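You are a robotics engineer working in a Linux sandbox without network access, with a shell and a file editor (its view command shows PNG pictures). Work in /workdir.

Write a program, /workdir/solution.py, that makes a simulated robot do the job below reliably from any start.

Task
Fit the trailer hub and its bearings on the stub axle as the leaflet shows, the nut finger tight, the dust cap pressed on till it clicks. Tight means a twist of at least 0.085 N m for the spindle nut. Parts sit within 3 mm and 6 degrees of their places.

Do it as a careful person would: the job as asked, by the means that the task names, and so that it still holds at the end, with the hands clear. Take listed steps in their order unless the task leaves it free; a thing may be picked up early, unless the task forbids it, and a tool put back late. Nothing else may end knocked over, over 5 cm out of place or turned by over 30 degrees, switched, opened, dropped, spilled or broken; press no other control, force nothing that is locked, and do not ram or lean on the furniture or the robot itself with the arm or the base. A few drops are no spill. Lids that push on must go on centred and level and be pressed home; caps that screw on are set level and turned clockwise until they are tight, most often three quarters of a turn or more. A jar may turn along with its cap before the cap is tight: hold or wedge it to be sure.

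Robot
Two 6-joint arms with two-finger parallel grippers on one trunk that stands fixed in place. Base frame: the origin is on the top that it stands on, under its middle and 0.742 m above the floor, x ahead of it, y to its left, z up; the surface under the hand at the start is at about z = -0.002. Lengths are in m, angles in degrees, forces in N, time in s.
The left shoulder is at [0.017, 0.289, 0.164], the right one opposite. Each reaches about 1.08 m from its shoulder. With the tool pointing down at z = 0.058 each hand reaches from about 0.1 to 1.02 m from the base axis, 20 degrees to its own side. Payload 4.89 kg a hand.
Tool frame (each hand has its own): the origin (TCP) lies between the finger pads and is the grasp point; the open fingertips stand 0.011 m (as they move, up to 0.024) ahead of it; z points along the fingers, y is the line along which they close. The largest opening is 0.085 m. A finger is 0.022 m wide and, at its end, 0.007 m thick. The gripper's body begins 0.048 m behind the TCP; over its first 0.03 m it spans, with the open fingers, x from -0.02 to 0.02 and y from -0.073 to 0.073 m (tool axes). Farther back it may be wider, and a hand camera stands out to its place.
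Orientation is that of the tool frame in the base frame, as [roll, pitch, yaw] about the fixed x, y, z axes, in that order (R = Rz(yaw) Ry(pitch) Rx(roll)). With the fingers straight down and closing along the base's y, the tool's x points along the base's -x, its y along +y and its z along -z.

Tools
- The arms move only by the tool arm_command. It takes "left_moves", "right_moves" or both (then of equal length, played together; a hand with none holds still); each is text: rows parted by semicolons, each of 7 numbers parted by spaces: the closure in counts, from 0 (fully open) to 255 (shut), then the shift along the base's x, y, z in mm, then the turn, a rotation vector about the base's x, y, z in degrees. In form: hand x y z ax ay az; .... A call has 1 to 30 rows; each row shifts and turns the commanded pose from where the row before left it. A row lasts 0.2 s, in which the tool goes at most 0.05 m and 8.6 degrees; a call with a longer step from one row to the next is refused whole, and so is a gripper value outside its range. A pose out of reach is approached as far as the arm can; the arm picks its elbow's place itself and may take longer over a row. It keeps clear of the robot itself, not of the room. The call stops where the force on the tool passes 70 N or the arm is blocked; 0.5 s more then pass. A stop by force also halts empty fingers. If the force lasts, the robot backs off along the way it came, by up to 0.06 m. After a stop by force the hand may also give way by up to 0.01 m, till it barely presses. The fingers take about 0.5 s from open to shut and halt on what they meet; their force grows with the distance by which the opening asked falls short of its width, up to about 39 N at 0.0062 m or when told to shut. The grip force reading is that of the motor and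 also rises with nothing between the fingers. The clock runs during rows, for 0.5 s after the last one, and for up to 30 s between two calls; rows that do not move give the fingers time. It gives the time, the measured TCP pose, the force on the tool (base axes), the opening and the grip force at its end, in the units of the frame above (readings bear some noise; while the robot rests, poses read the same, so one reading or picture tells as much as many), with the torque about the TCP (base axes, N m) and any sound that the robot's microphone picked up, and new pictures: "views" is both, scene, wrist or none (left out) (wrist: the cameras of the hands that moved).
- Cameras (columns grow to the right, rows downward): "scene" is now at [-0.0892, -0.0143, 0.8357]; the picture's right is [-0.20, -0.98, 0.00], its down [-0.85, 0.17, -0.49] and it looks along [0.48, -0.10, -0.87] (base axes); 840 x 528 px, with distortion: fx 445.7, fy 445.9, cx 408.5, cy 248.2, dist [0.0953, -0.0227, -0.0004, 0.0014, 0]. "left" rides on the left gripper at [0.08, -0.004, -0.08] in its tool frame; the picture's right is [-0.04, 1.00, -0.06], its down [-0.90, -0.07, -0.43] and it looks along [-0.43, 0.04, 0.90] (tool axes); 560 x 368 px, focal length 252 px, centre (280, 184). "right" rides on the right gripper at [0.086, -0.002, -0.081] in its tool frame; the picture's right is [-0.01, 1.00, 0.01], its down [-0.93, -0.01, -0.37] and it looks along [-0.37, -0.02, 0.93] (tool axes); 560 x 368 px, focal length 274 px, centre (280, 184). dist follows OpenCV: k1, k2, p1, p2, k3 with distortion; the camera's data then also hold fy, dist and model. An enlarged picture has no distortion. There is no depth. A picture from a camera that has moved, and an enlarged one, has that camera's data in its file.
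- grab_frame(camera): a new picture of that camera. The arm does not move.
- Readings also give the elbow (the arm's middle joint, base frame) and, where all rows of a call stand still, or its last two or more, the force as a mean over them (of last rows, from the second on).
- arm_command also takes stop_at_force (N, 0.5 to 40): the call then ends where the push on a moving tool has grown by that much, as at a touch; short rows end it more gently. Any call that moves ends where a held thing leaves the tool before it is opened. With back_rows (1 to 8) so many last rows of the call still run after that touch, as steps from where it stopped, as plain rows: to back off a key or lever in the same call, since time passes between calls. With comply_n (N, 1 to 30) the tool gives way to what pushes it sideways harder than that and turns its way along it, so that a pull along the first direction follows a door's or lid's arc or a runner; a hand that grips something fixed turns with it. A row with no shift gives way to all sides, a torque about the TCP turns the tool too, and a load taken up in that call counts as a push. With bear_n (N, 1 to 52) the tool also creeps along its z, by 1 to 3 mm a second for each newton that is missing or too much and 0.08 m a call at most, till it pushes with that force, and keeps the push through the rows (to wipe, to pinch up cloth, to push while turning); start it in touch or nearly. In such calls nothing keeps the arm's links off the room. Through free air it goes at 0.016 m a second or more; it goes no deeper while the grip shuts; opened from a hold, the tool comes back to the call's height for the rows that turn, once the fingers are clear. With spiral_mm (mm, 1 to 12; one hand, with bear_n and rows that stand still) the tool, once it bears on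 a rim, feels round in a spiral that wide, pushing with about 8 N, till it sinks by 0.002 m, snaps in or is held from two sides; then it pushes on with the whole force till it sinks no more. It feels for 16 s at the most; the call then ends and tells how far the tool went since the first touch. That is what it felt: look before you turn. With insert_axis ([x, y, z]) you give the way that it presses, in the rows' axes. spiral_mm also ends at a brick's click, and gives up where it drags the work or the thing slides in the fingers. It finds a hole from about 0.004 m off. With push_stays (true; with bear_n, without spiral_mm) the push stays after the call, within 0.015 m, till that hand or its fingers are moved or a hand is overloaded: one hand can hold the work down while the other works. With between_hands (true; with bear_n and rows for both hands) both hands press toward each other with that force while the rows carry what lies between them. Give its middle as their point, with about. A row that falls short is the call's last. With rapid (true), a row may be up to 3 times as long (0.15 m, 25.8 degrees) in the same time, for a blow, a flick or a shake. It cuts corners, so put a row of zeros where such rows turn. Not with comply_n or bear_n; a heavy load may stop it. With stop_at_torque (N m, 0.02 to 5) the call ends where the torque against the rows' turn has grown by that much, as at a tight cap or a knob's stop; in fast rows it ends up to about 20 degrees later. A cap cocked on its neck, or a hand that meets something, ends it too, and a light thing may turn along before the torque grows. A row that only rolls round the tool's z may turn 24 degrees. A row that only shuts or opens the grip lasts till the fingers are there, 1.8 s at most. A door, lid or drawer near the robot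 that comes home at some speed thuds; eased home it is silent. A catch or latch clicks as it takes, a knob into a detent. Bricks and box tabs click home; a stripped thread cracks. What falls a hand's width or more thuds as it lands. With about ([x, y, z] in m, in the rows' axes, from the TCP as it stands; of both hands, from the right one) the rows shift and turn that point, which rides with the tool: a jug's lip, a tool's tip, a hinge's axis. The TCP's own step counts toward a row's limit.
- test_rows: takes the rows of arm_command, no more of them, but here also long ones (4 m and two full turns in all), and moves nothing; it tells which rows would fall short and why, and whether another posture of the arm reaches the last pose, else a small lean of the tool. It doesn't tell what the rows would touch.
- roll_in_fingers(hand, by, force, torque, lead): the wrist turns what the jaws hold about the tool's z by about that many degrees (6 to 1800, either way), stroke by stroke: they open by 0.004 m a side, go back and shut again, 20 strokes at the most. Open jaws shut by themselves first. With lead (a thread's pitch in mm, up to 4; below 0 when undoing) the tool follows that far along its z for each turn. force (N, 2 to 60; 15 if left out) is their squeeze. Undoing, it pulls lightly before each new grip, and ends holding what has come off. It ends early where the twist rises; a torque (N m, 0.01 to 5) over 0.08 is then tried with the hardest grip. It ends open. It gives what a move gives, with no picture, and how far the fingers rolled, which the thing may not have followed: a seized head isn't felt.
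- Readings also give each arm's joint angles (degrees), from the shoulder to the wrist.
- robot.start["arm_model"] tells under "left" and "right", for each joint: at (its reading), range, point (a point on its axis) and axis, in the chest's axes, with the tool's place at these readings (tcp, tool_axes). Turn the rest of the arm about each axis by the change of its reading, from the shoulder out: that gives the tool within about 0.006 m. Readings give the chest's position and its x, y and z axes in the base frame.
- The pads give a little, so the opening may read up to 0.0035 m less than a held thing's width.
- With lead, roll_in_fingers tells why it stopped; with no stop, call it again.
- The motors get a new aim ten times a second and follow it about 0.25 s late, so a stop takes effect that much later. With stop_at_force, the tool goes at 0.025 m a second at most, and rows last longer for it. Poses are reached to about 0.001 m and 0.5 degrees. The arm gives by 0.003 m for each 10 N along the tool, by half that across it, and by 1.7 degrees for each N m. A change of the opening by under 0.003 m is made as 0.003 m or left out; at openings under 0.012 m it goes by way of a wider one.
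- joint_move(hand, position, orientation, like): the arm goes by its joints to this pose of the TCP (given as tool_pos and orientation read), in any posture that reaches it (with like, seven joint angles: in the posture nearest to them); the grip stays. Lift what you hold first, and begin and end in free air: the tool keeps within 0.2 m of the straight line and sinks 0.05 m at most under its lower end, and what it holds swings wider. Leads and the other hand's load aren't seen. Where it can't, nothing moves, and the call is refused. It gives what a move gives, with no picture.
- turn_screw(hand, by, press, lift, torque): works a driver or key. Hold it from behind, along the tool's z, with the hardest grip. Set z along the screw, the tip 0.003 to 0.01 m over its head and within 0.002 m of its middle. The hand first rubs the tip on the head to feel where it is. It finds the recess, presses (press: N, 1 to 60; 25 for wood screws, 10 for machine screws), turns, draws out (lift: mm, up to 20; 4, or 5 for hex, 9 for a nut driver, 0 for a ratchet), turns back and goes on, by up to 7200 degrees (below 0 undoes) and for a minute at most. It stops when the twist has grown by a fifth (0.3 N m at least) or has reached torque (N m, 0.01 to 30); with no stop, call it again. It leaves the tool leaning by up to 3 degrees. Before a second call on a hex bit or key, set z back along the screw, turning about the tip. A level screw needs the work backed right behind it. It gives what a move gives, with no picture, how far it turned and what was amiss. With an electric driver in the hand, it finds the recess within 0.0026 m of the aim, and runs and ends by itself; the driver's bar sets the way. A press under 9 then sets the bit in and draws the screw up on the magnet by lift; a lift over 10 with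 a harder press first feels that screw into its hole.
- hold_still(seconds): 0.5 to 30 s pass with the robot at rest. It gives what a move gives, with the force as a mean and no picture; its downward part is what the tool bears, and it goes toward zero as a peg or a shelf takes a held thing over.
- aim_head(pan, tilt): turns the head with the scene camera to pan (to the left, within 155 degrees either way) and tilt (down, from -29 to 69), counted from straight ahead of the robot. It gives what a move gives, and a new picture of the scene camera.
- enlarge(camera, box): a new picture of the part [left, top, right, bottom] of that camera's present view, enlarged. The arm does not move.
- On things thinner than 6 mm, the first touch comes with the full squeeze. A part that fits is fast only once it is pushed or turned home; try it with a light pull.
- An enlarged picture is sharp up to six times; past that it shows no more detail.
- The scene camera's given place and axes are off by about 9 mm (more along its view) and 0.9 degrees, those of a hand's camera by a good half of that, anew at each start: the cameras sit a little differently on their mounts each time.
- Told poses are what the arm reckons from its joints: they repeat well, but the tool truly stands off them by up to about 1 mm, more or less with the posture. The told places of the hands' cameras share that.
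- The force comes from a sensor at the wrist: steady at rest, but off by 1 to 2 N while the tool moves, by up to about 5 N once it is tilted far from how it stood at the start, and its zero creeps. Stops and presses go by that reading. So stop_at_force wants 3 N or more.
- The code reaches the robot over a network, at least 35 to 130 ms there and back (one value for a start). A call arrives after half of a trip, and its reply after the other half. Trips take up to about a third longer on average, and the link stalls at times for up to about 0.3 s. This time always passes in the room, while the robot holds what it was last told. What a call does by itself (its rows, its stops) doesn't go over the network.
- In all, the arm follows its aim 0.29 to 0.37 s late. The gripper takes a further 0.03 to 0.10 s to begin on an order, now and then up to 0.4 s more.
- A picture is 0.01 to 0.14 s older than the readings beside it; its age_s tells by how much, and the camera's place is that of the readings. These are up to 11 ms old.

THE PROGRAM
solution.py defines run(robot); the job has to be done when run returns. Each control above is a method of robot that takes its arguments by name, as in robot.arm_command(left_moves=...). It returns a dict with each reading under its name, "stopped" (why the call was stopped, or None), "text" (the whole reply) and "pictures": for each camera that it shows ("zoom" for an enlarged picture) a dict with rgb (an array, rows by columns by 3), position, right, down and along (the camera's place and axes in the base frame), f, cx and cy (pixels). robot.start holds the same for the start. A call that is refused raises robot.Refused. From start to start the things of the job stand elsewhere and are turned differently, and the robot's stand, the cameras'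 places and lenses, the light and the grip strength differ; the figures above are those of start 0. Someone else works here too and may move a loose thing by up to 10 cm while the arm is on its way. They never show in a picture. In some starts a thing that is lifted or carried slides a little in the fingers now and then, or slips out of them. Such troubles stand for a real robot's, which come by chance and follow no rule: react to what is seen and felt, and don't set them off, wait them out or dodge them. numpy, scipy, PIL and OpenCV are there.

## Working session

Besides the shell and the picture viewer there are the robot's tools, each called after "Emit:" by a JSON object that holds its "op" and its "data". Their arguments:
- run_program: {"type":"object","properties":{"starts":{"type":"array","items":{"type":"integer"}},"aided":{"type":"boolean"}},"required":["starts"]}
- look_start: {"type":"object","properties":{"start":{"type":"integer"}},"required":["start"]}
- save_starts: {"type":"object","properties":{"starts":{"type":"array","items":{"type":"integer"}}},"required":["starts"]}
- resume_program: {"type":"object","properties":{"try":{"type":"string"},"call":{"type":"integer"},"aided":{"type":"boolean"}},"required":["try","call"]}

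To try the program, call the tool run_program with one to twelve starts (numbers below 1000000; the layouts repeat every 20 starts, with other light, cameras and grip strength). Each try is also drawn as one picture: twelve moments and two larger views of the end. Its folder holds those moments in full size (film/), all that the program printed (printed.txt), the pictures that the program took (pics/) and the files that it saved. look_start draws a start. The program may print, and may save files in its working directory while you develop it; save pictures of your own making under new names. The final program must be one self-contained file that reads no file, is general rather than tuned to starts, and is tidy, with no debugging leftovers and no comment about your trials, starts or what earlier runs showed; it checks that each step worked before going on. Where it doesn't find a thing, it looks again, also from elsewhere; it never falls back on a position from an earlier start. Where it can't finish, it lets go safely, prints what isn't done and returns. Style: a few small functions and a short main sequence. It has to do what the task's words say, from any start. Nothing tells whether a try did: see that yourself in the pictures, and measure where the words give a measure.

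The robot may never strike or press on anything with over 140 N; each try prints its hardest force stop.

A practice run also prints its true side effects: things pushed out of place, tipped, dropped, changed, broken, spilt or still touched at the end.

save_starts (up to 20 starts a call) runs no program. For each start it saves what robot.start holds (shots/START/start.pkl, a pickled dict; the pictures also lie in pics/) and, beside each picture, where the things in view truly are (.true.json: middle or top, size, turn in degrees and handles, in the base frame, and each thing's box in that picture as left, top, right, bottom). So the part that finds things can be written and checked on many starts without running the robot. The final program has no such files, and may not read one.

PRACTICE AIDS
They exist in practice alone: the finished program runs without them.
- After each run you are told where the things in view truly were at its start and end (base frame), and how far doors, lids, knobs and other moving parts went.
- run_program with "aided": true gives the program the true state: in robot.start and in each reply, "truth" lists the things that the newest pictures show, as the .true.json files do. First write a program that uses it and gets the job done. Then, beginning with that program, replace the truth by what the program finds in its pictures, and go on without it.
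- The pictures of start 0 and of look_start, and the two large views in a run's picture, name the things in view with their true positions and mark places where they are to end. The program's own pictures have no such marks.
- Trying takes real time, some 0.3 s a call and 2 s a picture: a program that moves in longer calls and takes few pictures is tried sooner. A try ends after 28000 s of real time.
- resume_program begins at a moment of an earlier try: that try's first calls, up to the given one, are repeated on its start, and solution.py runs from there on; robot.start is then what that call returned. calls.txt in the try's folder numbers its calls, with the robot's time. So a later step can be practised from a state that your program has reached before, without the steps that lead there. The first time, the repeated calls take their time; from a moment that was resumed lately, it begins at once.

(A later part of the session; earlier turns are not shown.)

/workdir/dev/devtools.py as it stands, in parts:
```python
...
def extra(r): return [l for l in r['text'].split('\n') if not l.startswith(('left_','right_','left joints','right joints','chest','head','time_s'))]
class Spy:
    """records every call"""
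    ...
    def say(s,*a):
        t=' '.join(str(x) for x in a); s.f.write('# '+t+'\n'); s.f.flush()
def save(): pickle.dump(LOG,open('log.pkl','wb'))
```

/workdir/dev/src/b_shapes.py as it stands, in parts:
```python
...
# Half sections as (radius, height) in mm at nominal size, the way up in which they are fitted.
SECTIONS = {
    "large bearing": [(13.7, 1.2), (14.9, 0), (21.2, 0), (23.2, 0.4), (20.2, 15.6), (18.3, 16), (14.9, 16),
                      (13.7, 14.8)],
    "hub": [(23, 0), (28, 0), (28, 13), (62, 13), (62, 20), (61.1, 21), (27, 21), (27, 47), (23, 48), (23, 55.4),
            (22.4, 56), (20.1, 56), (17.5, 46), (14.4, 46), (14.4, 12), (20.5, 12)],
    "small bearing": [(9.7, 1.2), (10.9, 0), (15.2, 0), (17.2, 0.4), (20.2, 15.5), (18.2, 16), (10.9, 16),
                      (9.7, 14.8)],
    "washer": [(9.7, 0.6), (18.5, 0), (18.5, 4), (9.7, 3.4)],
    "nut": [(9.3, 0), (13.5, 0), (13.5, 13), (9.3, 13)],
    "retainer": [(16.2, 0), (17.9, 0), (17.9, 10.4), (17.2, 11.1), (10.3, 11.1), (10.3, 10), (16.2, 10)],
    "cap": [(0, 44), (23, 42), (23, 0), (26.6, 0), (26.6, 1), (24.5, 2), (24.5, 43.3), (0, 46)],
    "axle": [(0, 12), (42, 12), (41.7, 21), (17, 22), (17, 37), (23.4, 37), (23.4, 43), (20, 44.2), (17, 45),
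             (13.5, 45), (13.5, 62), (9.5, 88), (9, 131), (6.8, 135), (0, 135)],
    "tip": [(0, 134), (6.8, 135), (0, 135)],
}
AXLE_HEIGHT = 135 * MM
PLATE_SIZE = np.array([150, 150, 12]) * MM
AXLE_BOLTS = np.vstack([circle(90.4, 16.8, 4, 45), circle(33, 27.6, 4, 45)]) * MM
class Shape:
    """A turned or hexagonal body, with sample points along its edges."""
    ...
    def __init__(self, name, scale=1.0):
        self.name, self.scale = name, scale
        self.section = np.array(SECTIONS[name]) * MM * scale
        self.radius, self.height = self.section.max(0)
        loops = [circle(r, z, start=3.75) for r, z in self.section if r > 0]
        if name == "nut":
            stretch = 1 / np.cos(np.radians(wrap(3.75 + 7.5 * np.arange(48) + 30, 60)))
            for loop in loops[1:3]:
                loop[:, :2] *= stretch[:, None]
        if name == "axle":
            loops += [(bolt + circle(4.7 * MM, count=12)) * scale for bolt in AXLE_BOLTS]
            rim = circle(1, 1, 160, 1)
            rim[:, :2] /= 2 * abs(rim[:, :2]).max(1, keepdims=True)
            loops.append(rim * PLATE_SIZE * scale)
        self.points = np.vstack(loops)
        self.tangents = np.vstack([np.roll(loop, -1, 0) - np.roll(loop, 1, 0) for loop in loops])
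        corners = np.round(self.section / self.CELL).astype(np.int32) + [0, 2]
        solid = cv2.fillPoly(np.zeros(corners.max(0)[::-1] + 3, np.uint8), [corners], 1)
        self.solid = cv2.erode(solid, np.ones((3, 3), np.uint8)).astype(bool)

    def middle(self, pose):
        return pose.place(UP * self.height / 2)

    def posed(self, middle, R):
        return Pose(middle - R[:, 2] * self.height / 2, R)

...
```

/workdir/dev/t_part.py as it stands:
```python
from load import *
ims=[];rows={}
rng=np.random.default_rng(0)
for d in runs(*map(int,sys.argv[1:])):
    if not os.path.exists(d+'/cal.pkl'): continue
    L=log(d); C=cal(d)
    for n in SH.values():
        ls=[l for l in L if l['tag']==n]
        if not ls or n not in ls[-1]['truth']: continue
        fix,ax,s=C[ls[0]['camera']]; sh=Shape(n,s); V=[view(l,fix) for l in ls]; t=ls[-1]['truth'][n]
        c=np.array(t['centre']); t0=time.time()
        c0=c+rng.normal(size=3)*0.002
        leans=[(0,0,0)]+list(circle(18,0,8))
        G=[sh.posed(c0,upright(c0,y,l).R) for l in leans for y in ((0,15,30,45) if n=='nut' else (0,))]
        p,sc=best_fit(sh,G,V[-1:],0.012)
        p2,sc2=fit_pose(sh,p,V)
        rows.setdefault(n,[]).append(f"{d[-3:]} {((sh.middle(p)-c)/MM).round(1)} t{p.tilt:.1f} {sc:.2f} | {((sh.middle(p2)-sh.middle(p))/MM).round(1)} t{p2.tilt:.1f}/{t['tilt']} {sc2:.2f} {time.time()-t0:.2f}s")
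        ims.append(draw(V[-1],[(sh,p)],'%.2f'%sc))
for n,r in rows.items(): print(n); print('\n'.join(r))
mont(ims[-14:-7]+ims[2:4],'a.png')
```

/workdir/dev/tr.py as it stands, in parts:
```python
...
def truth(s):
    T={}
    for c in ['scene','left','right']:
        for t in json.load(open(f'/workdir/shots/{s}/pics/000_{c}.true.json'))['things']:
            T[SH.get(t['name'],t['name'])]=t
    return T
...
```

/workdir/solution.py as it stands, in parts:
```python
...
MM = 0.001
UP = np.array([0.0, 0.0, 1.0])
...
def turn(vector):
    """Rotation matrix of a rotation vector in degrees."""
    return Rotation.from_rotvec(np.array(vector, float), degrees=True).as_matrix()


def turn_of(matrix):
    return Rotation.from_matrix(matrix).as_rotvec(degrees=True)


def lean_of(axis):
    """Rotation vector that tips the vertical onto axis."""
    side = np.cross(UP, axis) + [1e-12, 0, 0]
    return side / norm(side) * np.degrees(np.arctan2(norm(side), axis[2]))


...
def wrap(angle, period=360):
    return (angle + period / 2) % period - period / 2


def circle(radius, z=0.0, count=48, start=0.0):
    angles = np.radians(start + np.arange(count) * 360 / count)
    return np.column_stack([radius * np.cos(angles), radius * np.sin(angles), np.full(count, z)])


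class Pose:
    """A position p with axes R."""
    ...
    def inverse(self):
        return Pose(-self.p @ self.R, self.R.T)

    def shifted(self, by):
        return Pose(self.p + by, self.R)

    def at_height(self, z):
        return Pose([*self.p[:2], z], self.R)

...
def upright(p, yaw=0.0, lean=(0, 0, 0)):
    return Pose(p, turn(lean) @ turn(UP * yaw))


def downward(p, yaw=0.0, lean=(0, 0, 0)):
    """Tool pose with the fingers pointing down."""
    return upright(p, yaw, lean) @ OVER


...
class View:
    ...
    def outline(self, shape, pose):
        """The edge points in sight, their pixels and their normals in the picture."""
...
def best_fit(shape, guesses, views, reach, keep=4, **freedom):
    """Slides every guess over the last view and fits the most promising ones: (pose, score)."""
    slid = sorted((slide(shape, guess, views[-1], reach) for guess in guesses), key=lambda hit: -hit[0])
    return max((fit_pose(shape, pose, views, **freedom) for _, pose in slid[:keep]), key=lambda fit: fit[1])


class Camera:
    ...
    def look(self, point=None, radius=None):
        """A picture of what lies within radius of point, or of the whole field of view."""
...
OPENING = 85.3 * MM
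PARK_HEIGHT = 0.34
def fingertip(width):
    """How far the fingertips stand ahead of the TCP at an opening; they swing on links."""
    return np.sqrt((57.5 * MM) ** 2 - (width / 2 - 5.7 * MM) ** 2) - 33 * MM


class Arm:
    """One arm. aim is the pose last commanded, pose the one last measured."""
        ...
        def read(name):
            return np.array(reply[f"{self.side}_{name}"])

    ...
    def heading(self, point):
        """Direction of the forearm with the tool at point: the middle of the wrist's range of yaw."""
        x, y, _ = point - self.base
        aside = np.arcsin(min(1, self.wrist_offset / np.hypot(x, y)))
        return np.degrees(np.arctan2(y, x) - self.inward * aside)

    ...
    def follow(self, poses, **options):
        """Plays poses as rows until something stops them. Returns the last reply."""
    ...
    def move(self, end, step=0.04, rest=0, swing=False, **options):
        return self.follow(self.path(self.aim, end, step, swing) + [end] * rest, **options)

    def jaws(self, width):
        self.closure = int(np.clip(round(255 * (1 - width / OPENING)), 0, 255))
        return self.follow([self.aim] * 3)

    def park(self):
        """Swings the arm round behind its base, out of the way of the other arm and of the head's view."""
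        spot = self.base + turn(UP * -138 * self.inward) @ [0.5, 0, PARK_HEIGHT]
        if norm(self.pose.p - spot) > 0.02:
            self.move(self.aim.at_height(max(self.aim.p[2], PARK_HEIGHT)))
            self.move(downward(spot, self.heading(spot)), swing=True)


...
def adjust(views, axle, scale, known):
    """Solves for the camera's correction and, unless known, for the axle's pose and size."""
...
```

View /workdir/dev/a.png

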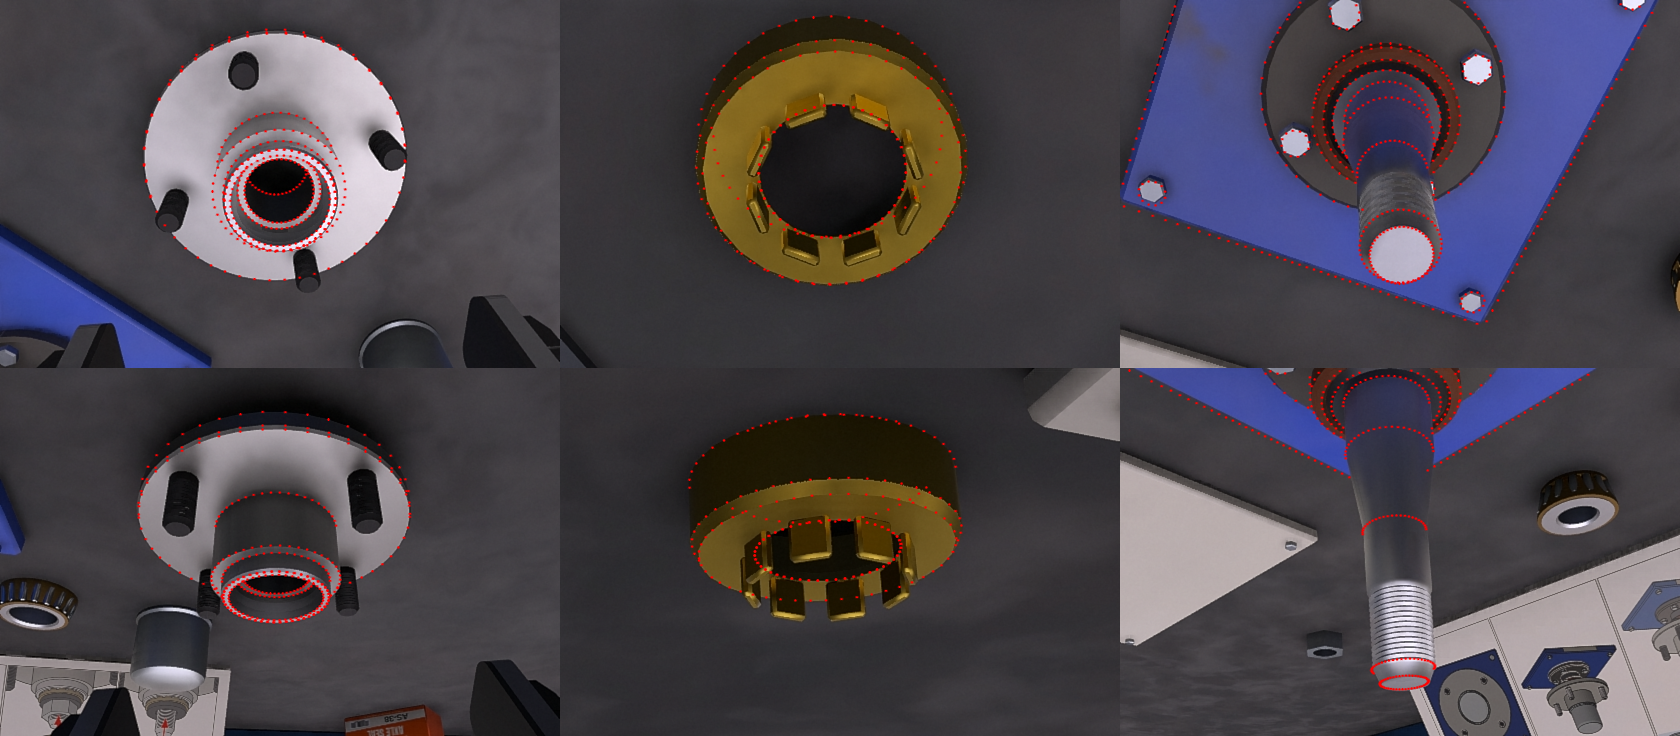

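```bash
cd /workdir/dev; python3 - <<'EOF'
s=open('src/b_shapes.py').read()
a=s.index("SECTIONS = {"); b=s.index("AXLE_HEIGHT")
s=s[:a]+'''SECTIONS = {
    "large bearing": [(13.7, 1.2), (14.9, 0), (21.2, 0), (23.25, 0.7), (20.25, 15.5), (18.25, 16), (14.9, 16),
                      (13.7, 14.7)],
    "hub": [(24, 0), (28, 0), (28, 13), (61.9, 13), (61.9, 20), (61.1, 21.1), (27.9, 21), (27.8, 47.6), (23.3, 48),
            (22.45, 56), (20.1, 56), (17.55, 45.2), (14.65, 45.1), (14.65, 16)],
    "small bearing": [(9.7, 1.2), (10.9, 0), (15.2, 0), (17.15, 0.4), (20.2, 15.4), (18.2, 16), (10.9, 16),
                      (9.7, 14.7)],
    "washer": [(9.75, 0.5), (18.45, 0), (18.45, 4), (10.4, 4), (9.7, 3.2)],
    "nut": [(9.25, 0), (13.5, 0), (13.5, 13), (9.25, 13)],
    "retainer": [(16, 0), (17.9, 0.3), (17.85, 9.2), (16.95, 10.9), (9.65, 10.9)],
    "cap": [(0, 2), (23.4, 0), (26.6, 0), (26.9, 2.5), (25.3, 4), (24.5, 43.5), (0, 46)],
    "axle": [(0, 12), (41.8, 12), (41.8, 20), (17, 22), (17, 37), (23.4, 37), (23.4, 42.7), (20, 44), (17, 45),
             (13.45, 45), (13.45, 62), (9.45, 88), (9, 131), (6.85, 135), (0, 135)],
}
'''+s[b:]
s=s.replace("np.array([150, 150, 12])","np.array([148, 148, 12])").replace("circle(4.7 * MM, count=12)","circle(4.9 * MM, count=12)")
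open('src/b_shapes.py','w').write(s)
EOF
python3 t_cal.py 11 >/dev/null; python3 t_part.py 11 | grep -A7 -E "^(cap|ret)"
cat > main_exp1.py <<'EOF'
def calibrate(a,ax):
    h=a.heading(ax.p); V=[]
    a.move(downward(ax.p+UP*PARK_HEIGHT,h),swing=True)
    for yaw,pitch,x,y,d in [(0,0,0,0,.19),(-90,0,0,0.0,.07),(-30,25,-0.02,0.05,.07),(30,-20,0.03,-0.05,.07),(90,0,0,0,.07),(0,0,0,0,0.06)]:
        a.move(downward(ax.p+UP*0.135,h+yaw)@Pose(R=turn([0,pitch,0]))@Pose([x,y,-d]),rest=4); V.append(a.camera.look(ax.p+UP*0.02,0.125))
    a.camera.fix,ax,s=adjust(V,ax,1,False)
    return ax,s
GRIP={'large bearing':(3,45),'hub':(27,56),'small bearing':(8,40),'washer':(-1,37),'nut':(3,27),'retainer':(2,36),'cap':(15,49)}
def guesses(sh,c,R=np.eye(3),lean=18):
    return [sh.posed(c,R@upright(c,y,l).R) for l in [(0,0,0)]+list(circle(lean,0,8)) for y in ((0,15,30,45) if sh.name=='nut' else (0,))]
def place(robot,a,ax,s,n):
    sh=Shape(n,s); c=np.array(robot.truth[n]['centre']); y=a.heading(c); robot.say(n)
    a.jaws(OPENING); a.move(a.aim.at_height(0.23)); a.move(downward([*c[:2],0.23],y),swing=True)
    a.move(downward(c+UP*0.08,y),rest=3)
    P,sc=best_fit(sh,guesses(sh,c),[a.camera.look(c,sh.radius+0.012)],0.012)
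    if n=='nut': y+=wrap(P.yaw+30+90-y,60)
    if n=='hub': y+=wrap(robot.truth[n]['yaw']-y,90)
    h,w=np.array(GRIP[n])*MM*s
    G=downward(P.place(UP*(h+fingertip(w))),y)
    a.jaws(w+0.014); a.move(G.shifted(UP*0.04)); a.move(G,stop_at_force=6); a.jaws(0)
    held=a.pose.inverse()@P
    a.move(a.aim.at_height(0.23))
    y=a.heading(ax.p)
    if n=='hub': y+=wrap(ax.yaw-y,90)
    tip=ax.place(UP*AXLE_HEIGHT*s)
    a.move(downward([*tip[:2],0.23],y),swing=True)
    a.move(downward(tip+UP*(0.008+held.p[2]),y),rest=3)
    v=a.camera.look(sh.middle(a.pose@held),sh.radius+0.008); v.hidden=lambda X:abs(a.pose.inverse().place(X)[:,1])>a.width/2-0.001
    Q,sc2=best_fit(sh,[a.pose@held],[v],0.005); held2=a.pose.inverse()@Q
    cv2.imwrite(f'hand_{n[:3]}.png',draw(v,[(sh,Q)]))
    print(n,'%.2f %.2f'%(sc,sc2),'w',a.width,'held',held.p/MM,held2.p/MM,'tilt',lean_of(Q.axis).round(1),'F',a.force)
    a.move(Pose(a.aim.p+(tip-Q.p)*[1,1,0],a.aim.R),rest=2)
    r=a.move(a.aim.shifted(-UP*0.105),stop_at_force=10)
    a.follow([a.aim]*3)
    print('   bottom at %.1f'%(((a.pose@held2).p[2]-ax.p[2])/MM/s),r['stopped'],a.force,a.torque,extra(r))
    return held2
def leave(robot,a,ax,s,n):
    a.jaws(a.width+0.012); a.move(a.aim.at_height(ax.p[2]+0.17),step=0.02,rest=2); a.jaws(OPENING); a.camera.look(ax.p+UP*0.1,0.05)
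    t=robot.truth[n]; print('   true',t['centre'],t['tilt'],t['yaw'],(np.array(t['foot_top_z'])-ax.p[2])/MM/s,'hub yaw',robot.truth['hub']['yaw'])
def draw(v,items):
    im=v.rgb[:,:,::-1].copy()
    for sh,pose in items:
        for u in v.outline(sh,pose)[1]: cv2.circle(im,tuple(np.round(u*16).astype(int)),10,(0,0,255),-1,cv2.LINE_AA,4)
    return im
def run(robot):
    robot=Spy(robot)
    a,b=[Arm(robot,s,robot.start) for s in ('left','right')]
    b.park()
    ax,s=calibrate(a,upright([0.339,0.036,0],-5.6)); print(ax.p,ax.yaw,s,a.camera.fix.p,turn_of(a.camera.fix.R))
    tip=ax.place(UP*AXLE_HEIGHT*s)
    a.jaws(0); a.move(a.aim.at_height(tip[2]+0.031)); a.move(Pose([*tip[:2],a.aim.p[2]],a.aim.R),rest=3)
    a.move(a.aim.shifted(-UP*0.015),step=0.001,stop_at_force=4); a.follow([a.aim]*3); print('touch',(a.pose.p-tip)/MM,a.force)
    a.move(a.aim.shifted(-UP*0.002),rest=3); print('touch',(a.pose.p-tip)/MM,a.force)
    a.move(a.aim.shifted(UP*0.03))
    for n in ['large bearing','hub','small bearing','washer']:
        place(robot,a,ax,s,n); leave(robot,a,ax,s,n)
    place(robot,a,ax,s,'nut')
    save()
EOF
cat src/*.py devtools.py main_exp1.py > ../solution.py
```

```text
cap
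t41 [ 0.2  1.1 -1.3] t1.8 0.75 | [ 0. -0. -0.] t2.0/0 0.38 0.05s
t47 [ 0.5  0.4 -0.3] t0.2 0.85 | [ 0.1  0.1 -0.1] t0.2/0 0.83 0.05s
t54 [-1.1 -0.3 -1.4] t0.3 0.67 | [-0.1  0.   0. ] t0.2/0 0.64 0.05s
t55 [0.1 0.8 0.3] t0.1 0.74 | [ 0.   0.2 -0.5] t0.1/0 0.69 0.06s
t56 [ 0.4 -0.1 -3.1] t0.6 0.69 | [-0.2 -0.1  0.8] t0.3/0 0.70 0.05s
t59 [ 0.2 -0.4  0.2] t0.1 0.80 | [ 0.1  0.  -0.2] t0.1/0 0.78 0.05s
t63 [0.2 0.1 0.3] t0.2 0.70 | [-0.1 -0.2  0.2] t0.1/0 0.61 0.05s
--
retainer
t41 [ 0.3  1.1 -3.5] t0.7 0.69 | [-0.1  0.2  0.3] t0.5/0 0.66 0.05s
t47 [ 0.1 -0.4 -3.2] t0.6 0.71 | [-0.1 -0.1 -0.1] t0.5/0 0.65 0.05s
t54 [ 0.2 -0.3 -4. ] t0.5 0.64 | [-0.4  0.3  0.7] t0.2/0 0.62 0.06s
t55 [ 0.2 -1.1 -2.2] t18.7 0.65 | [-0.2  0.1  0.3] t18.7/18 0.62 0.06s
t56 [ 0.7  0.3 -4.9] t0.6 0.71 | [-0.2  0.1  0.5] t0.2/0 0.66 0.05s
t59 [-0.4 -0.9 -3.7] t0.9 0.69 | [-0.3 -0.1  0.5] t0.6/0 0.64 0.06s
t63 [ 1.1 -1.3 -3.9] t0.4 0.67 | [-0.3 -0.1  0.3] t0.2/0 0.67 0.06s
```

Emit:
{"op": "run_program", "data": {"starts": [0], "aided": true}}

```text
start 0: the program ran to its end; ended at 178 s after 121 calls; force stops 0; side effects: hub nut is still touched; picture: runs/012_start0/film.png
truly, at the start (base frame, m): large taper bearing middle [0.484, 0.091, 0.006], turned 43.0 degrees; trailer hub middle [0.371, 0.231, 0.026], turned 8.0 degrees; small taper bearing middle [0.494, 0.001, 0.006], turned 172.0 degrees; thrust washer middle [0.281, -0.139, 0.018], turned -96.0 degrees; nut retainer middle [0.208, -0.33, 0.006], turned 77.0 degrees; spindle nut middle [0.508, -0.245, 0.004], turned -145.0 degrees; dust cap middle [0.515, 0.174, 0.021], turned 87.0 degrees; leaflet middle [0.677, -0.012, 0.137], turned -96.0 degrees
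truly, at the end (base frame, m): large taper bearing middle [0.544, 0.062, 0.006], turned 43.0 degrees; trailer hub middle [0.339, 0.037, 0.068], turned -5.0 degrees; small taper bearing middle [0.339, 0.036, 0.107], turned 165.0 degrees; thrust washer middle [0.339, 0.036, 0.117], turned -78.0 degrees; nut retainer middle [0.208, -0.33, 0.006], turned 77.0 degrees; spindle nut middle [0.339, 0.036, 0.125], turned -128.0 degrees; dust cap middle [0.515, 0.174, 0.021], turned 87.0 degrees; leaflet middle [0.677, -0.012, 0.137], turned -96.0 degrees
 the tool got [0.3 0.  1.2] [0.04 0.07 0.  ] ["stopped in row 1 (left hand): the force on the tool changed by as much as was asked; the commanded pose now lies on the row's line, as far along as the tool got"]
   true [0.544, 0.062, 0.006] 0 43.0 [-0.0881 15.9317] hub yaw 8.0
hub 0.69 0.65 w 0.0554 held [-0.2347  0.2934 47.1017] [ 0.4072  0.061  46.798 ] tilt [-0.3  0.1  0. ] F [  0.9  -0.9 -15.6]
   bottom at 43.0 stopped in row 3 (left hand): the force on the tool changed by as much as was asked; the commanded pose now lies on the row's line, as far along as the tool got [  0.3  -1.  -15.4] [0.15 0.05 0.01] ["stopped in row 3 (left hand): the force on the tool changed by as much as was asked; the commanded pose now lies on the row's line, as far along as the tool got"]
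   true [0.339, 0.037, 0.068] 1 -5.0 [40.9627 99.0346] hub yaw -5.0
small bearing 0.86 0.83 w 0.04 held [ 0.036   0.5202 31.0962] [ 0.1624  0.0319 30.9418] tilt [-0.1 -0.   0. ] F [ 0.7 -0.4 -0.9]
   bottom at 102.1 stopped in row 2 (left hand): the force on the tool changed by as much as was asked; the commanded pose now lies on the row's line, as far along as the tool got [ 0.3 -1.1 -2.5] [0.07 0.05 0.02] ["stopped in row 2 (left hand): the force on the tool changed by as much as was asked; the commanded pose now lies on the row's line, as far along as the tool got"]
   true [0.339, 0.036, 0.107] 0 165.0 [101.0371 117.0569] hub yaw -5.0
washer 0.75 0.73 w 0.0364 held [-0.482  -0.0332 22.7621] [-0.9805  0.0673 22.6868] tilt [ 0.2 -0.3  0. ] F [ 0.1 -0.7 -0.1]
   bottom at 117.7 stopped in row 1 (left hand): the force on the tool changed by as much as was asked; the commanded pose now lies on the row's line, as far along as the tool got [0.6 0.  0.3] [0.   0.07 0.  ] ["stopped in row 1 (left hand): the force on the tool changed by as much as was asked; the commanded pose now lies on the row's line, as far along as the tool got"]
   true [0.339, 0.036, 0.117] 0 -78.0 [117.0569 121.0619] hub yaw -5.0
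nut 0.74 0.81 w 0.0266 held [-0.636   0.4864 27.0753] [-0.688   0.1607 27.4687] tilt [-0.2 -0.2  0. ] F [ 0.2 -0.7  0.1]
   bottom at 121.6 stopped in row 1 (left hand): the force on the tool changed by as much as was asked; the commanded pose now lies on the row's line, as far along as the tool got [ 0.9 -0.2  0.3] [0.07 0.13 0.01] ["stopped in row 1 (left hand): the force on the tool changed by as much as was asked; the commanded pose now lies on the row's line, as far along as the tool got"]
```

```bash
cd /workdir/dev && wc -l src/*.py *.py && cat src/a_geometry.py src/b_shapes.py
```

```text
   98 src/a_geometry.py
   63 src/b_shapes.py
  170 src/c_vision.py
   92 src/d_arm.py
   37 src/e_bench.py
   54 src/f_axle.py
   43 ba0.py
   28 devtools.py
   73 lib0.py
   22 load.py
   36 main_collect.py
   58 main_exp1.py
   15 mont.py
   34 prof.py
   27 t_cal.py
   18 t_free.py
   20 t_part.py
   38 t_prof2.py
   19 t_sim.py
   22 top0.py
   12 tr.py
  979 total
"""Fits a trailer hub on its stub axle: large bearing, hub, small bearing, washer, nut, retainer, cap.

Things are found by fitting the edges of their shapes to enlarged pictures. The stub axle serves as
the target against which the cameras' mounts are corrected, and gives the size of the whole kit.
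"""
from functools import cached_property

import cv2
import numpy as np
from scipy import ndimage
from scipy.optimize import least_squares
from scipy.spatial.transform import Rotation

MM = 0.001
UP = np.array([0.0, 0.0, 1.0])


class Trouble(Exception):
    """A step did not work; it may be tried again."""


# ---------------------------------------------------------------- geometry

def turn(vector):
    """Rotation matrix of a rotation vector in degrees."""
    return Rotation.from_rotvec(np.array(vector, float), degrees=True).as_matrix()


def turn_of(matrix):
    return Rotation.from_matrix(matrix).as_rotvec(degrees=True)


def lean_of(axis):
    """Rotation vector that tips the vertical onto axis."""
    side = np.cross(UP, axis) + [1e-12, 0, 0]
    return side / norm(side) * np.degrees(np.arctan2(norm(side), axis[2]))


def norm(vectors):
    return np.linalg.norm(vectors, axis=-1)


def wrap(angle, period=360):
    return (angle + period / 2) % period - period / 2


def circle(radius, z=0.0, count=48, start=0.0):
    angles = np.radians(start + np.arange(count) * 360 / count)
    return np.column_stack([radius * np.cos(angles), radius * np.sin(angles), np.full(count, z)])


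class Pose:
    """A position p with axes R."""

    def __init__(self, p=(0, 0, 0), R=np.eye(3)):
        self.p, self.R = np.array(p, float), R

    def __matmul__(self, other):
        return Pose(self.place(other.p), self.R @ other.R)

    def place(self, points):
        return np.asarray(points) @ self.R.T + self.p

    def inverse(self):
        return Pose(-self.p @ self.R, self.R.T)

    def shifted(self, by):
        return Pose(self.p + by, self.R)

    def at_height(self, z):
        return Pose([*self.p[:2], z], self.R)

    @property
    def axis(self):
        return self.R[:, 2]

    @property
    def tilt(self):
        return norm(lean_of(self.axis))

    @property
    def yaw(self):
        level = turn(-lean_of(self.axis)) @ self.R
        return np.degrees(np.arctan2(level[1, 0], level[0, 0]))


OVER = Pose(R=np.diag([-1.0, 1.0, -1.0]))


def upright(p, yaw=0.0, lean=(0, 0, 0)):
    return Pose(p, turn(lean) @ turn(UP * yaw))


def downward(p, yaw=0.0, lean=(0, 0, 0)):
    """Tool pose with the fingers pointing down."""
    return upright(p, yaw, lean) @ OVER


# ---------------------------------------------------------------- shapes

# Half sections as (radius, height) in mm at nominal size, the way up in which they are fitted.
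SECTIONS = {
    "large bearing": [(13.7, 1.2), (14.9, 0), (21.2, 0), (23.25, 0.7), (20.25, 15.5), (18.25, 16), (14.9, 16),
                      (13.7, 14.7)],
    "hub": [(24, 0), (28, 0), (28, 13), (61.9, 13), (61.9, 20), (61.1, 21.1), (27.9, 21), (27.8, 47.6), (23.3, 48),
            (22.45, 56), (20.1, 56), (17.55, 45.2), (14.65, 45.1), (14.65, 16)],
    "small bearing": [(9.7, 1.2), (10.9, 0), (15.2, 0), (17.15, 0.4), (20.2, 15.4), (18.2, 16), (10.9, 16),
                      (9.7, 14.7)],
    "washer": [(9.75, 0.5), (18.45, 0), (18.45, 4), (10.4, 4), (9.7, 3.2)],
    "nut": [(9.25, 0), (13.5, 0), (13.5, 13), (9.25, 13)],
    "retainer": [(16, 0), (17.9, 0.3), (17.85, 9.2), (16.95, 10.9), (9.65, 10.9)],
    "cap": [(0, 2), (23.4, 0), (26.6, 0), (26.9, 2.5), (25.3, 4), (24.5, 43.5), (0, 46)],
    "axle": [(0, 12), (41.8, 12), (41.8, 20), (17, 22), (17, 37), (23.4, 37), (23.4, 42.7), (20, 44), (17, 45),
             (13.45, 45), (13.45, 62), (9.45, 88), (9, 131), (6.85, 135), (0, 135)],
}
AXLE_HEIGHT = 135 * MM
PLATE_SIZE = np.array([148, 148, 12]) * MM
AXLE_BOLTS = np.vstack([circle(90.4, 16.8, 4, 45), circle(33, 27.6, 4, 45)]) * MM


class Shape:
    """A turned or hexagonal body, with sample points along its edges."""

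    CELL = 0.25 * MM

    def __init__(self, name, scale=1.0):
        self.name, self.scale = name, scale
        self.section = np.array(SECTIONS[name]) * MM * scale
        self.radius, self.height = self.section.max(0)
        loops = [circle(r, z, start=3.75) for r, z in self.section if r > 0]
        if name == "nut":
            stretch = 1 / np.cos(np.radians(wrap(3.75 + 7.5 * np.arange(48) + 30, 60)))
            for loop in loops[1:3]:
                loop[:, :2] *= stretch[:, None]
        if name == "axle":
            loops += [(bolt + circle(4.9 * MM, count=12)) * scale for bolt in AXLE_BOLTS]
            rim = circle(1, 1, 160, 1)
            rim[:, :2] /= 2 * abs(rim[:, :2]).max(1, keepdims=True)
            loops.append(rim * PLATE_SIZE * scale)
        self.points = np.vstack(loops)
        self.tangents = np.vstack([np.roll(loop, -1, 0) - np.roll(loop, 1, 0) for loop in loops])
        corners = np.round(self.section / self.CELL).astype(np.int32) + [0, 2]
        solid = cv2.fillPoly(np.zeros(corners.max(0)[::-1] + 3, np.uint8), [corners], 1)
        self.solid = cv2.erode(solid, np.ones((3, 3), np.uint8)).astype(bool)

    def middle(self, pose):
        return pose.place(UP * self.height / 2)

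    def posed(self, middle, R):
        return Pose(middle - R[:, 2] * self.height / 2, R)

    def visible(self, pose, eye):
        """Which edge points the body itself does not hide from eye."""
        rays = pose.inverse().place(eye) - self.points
        steps = np.geomspace(0.8 * MM, self.height + self.radius, 24)
        probes = self.points[:, None] + (rays / norm(rays)[:, None])[:, None] * steps[:, None]
        rows = np.clip(np.round(probes[..., 2] / self.CELL + 2), 0, len(self.solid) - 1).astype(int)
        columns = np.minimum(np.round(norm(probes[..., :2]) / self.CELL), self.solid.shape[1] - 1).astype(int)
        return ~self.solid[rows, columns].any(1)
```

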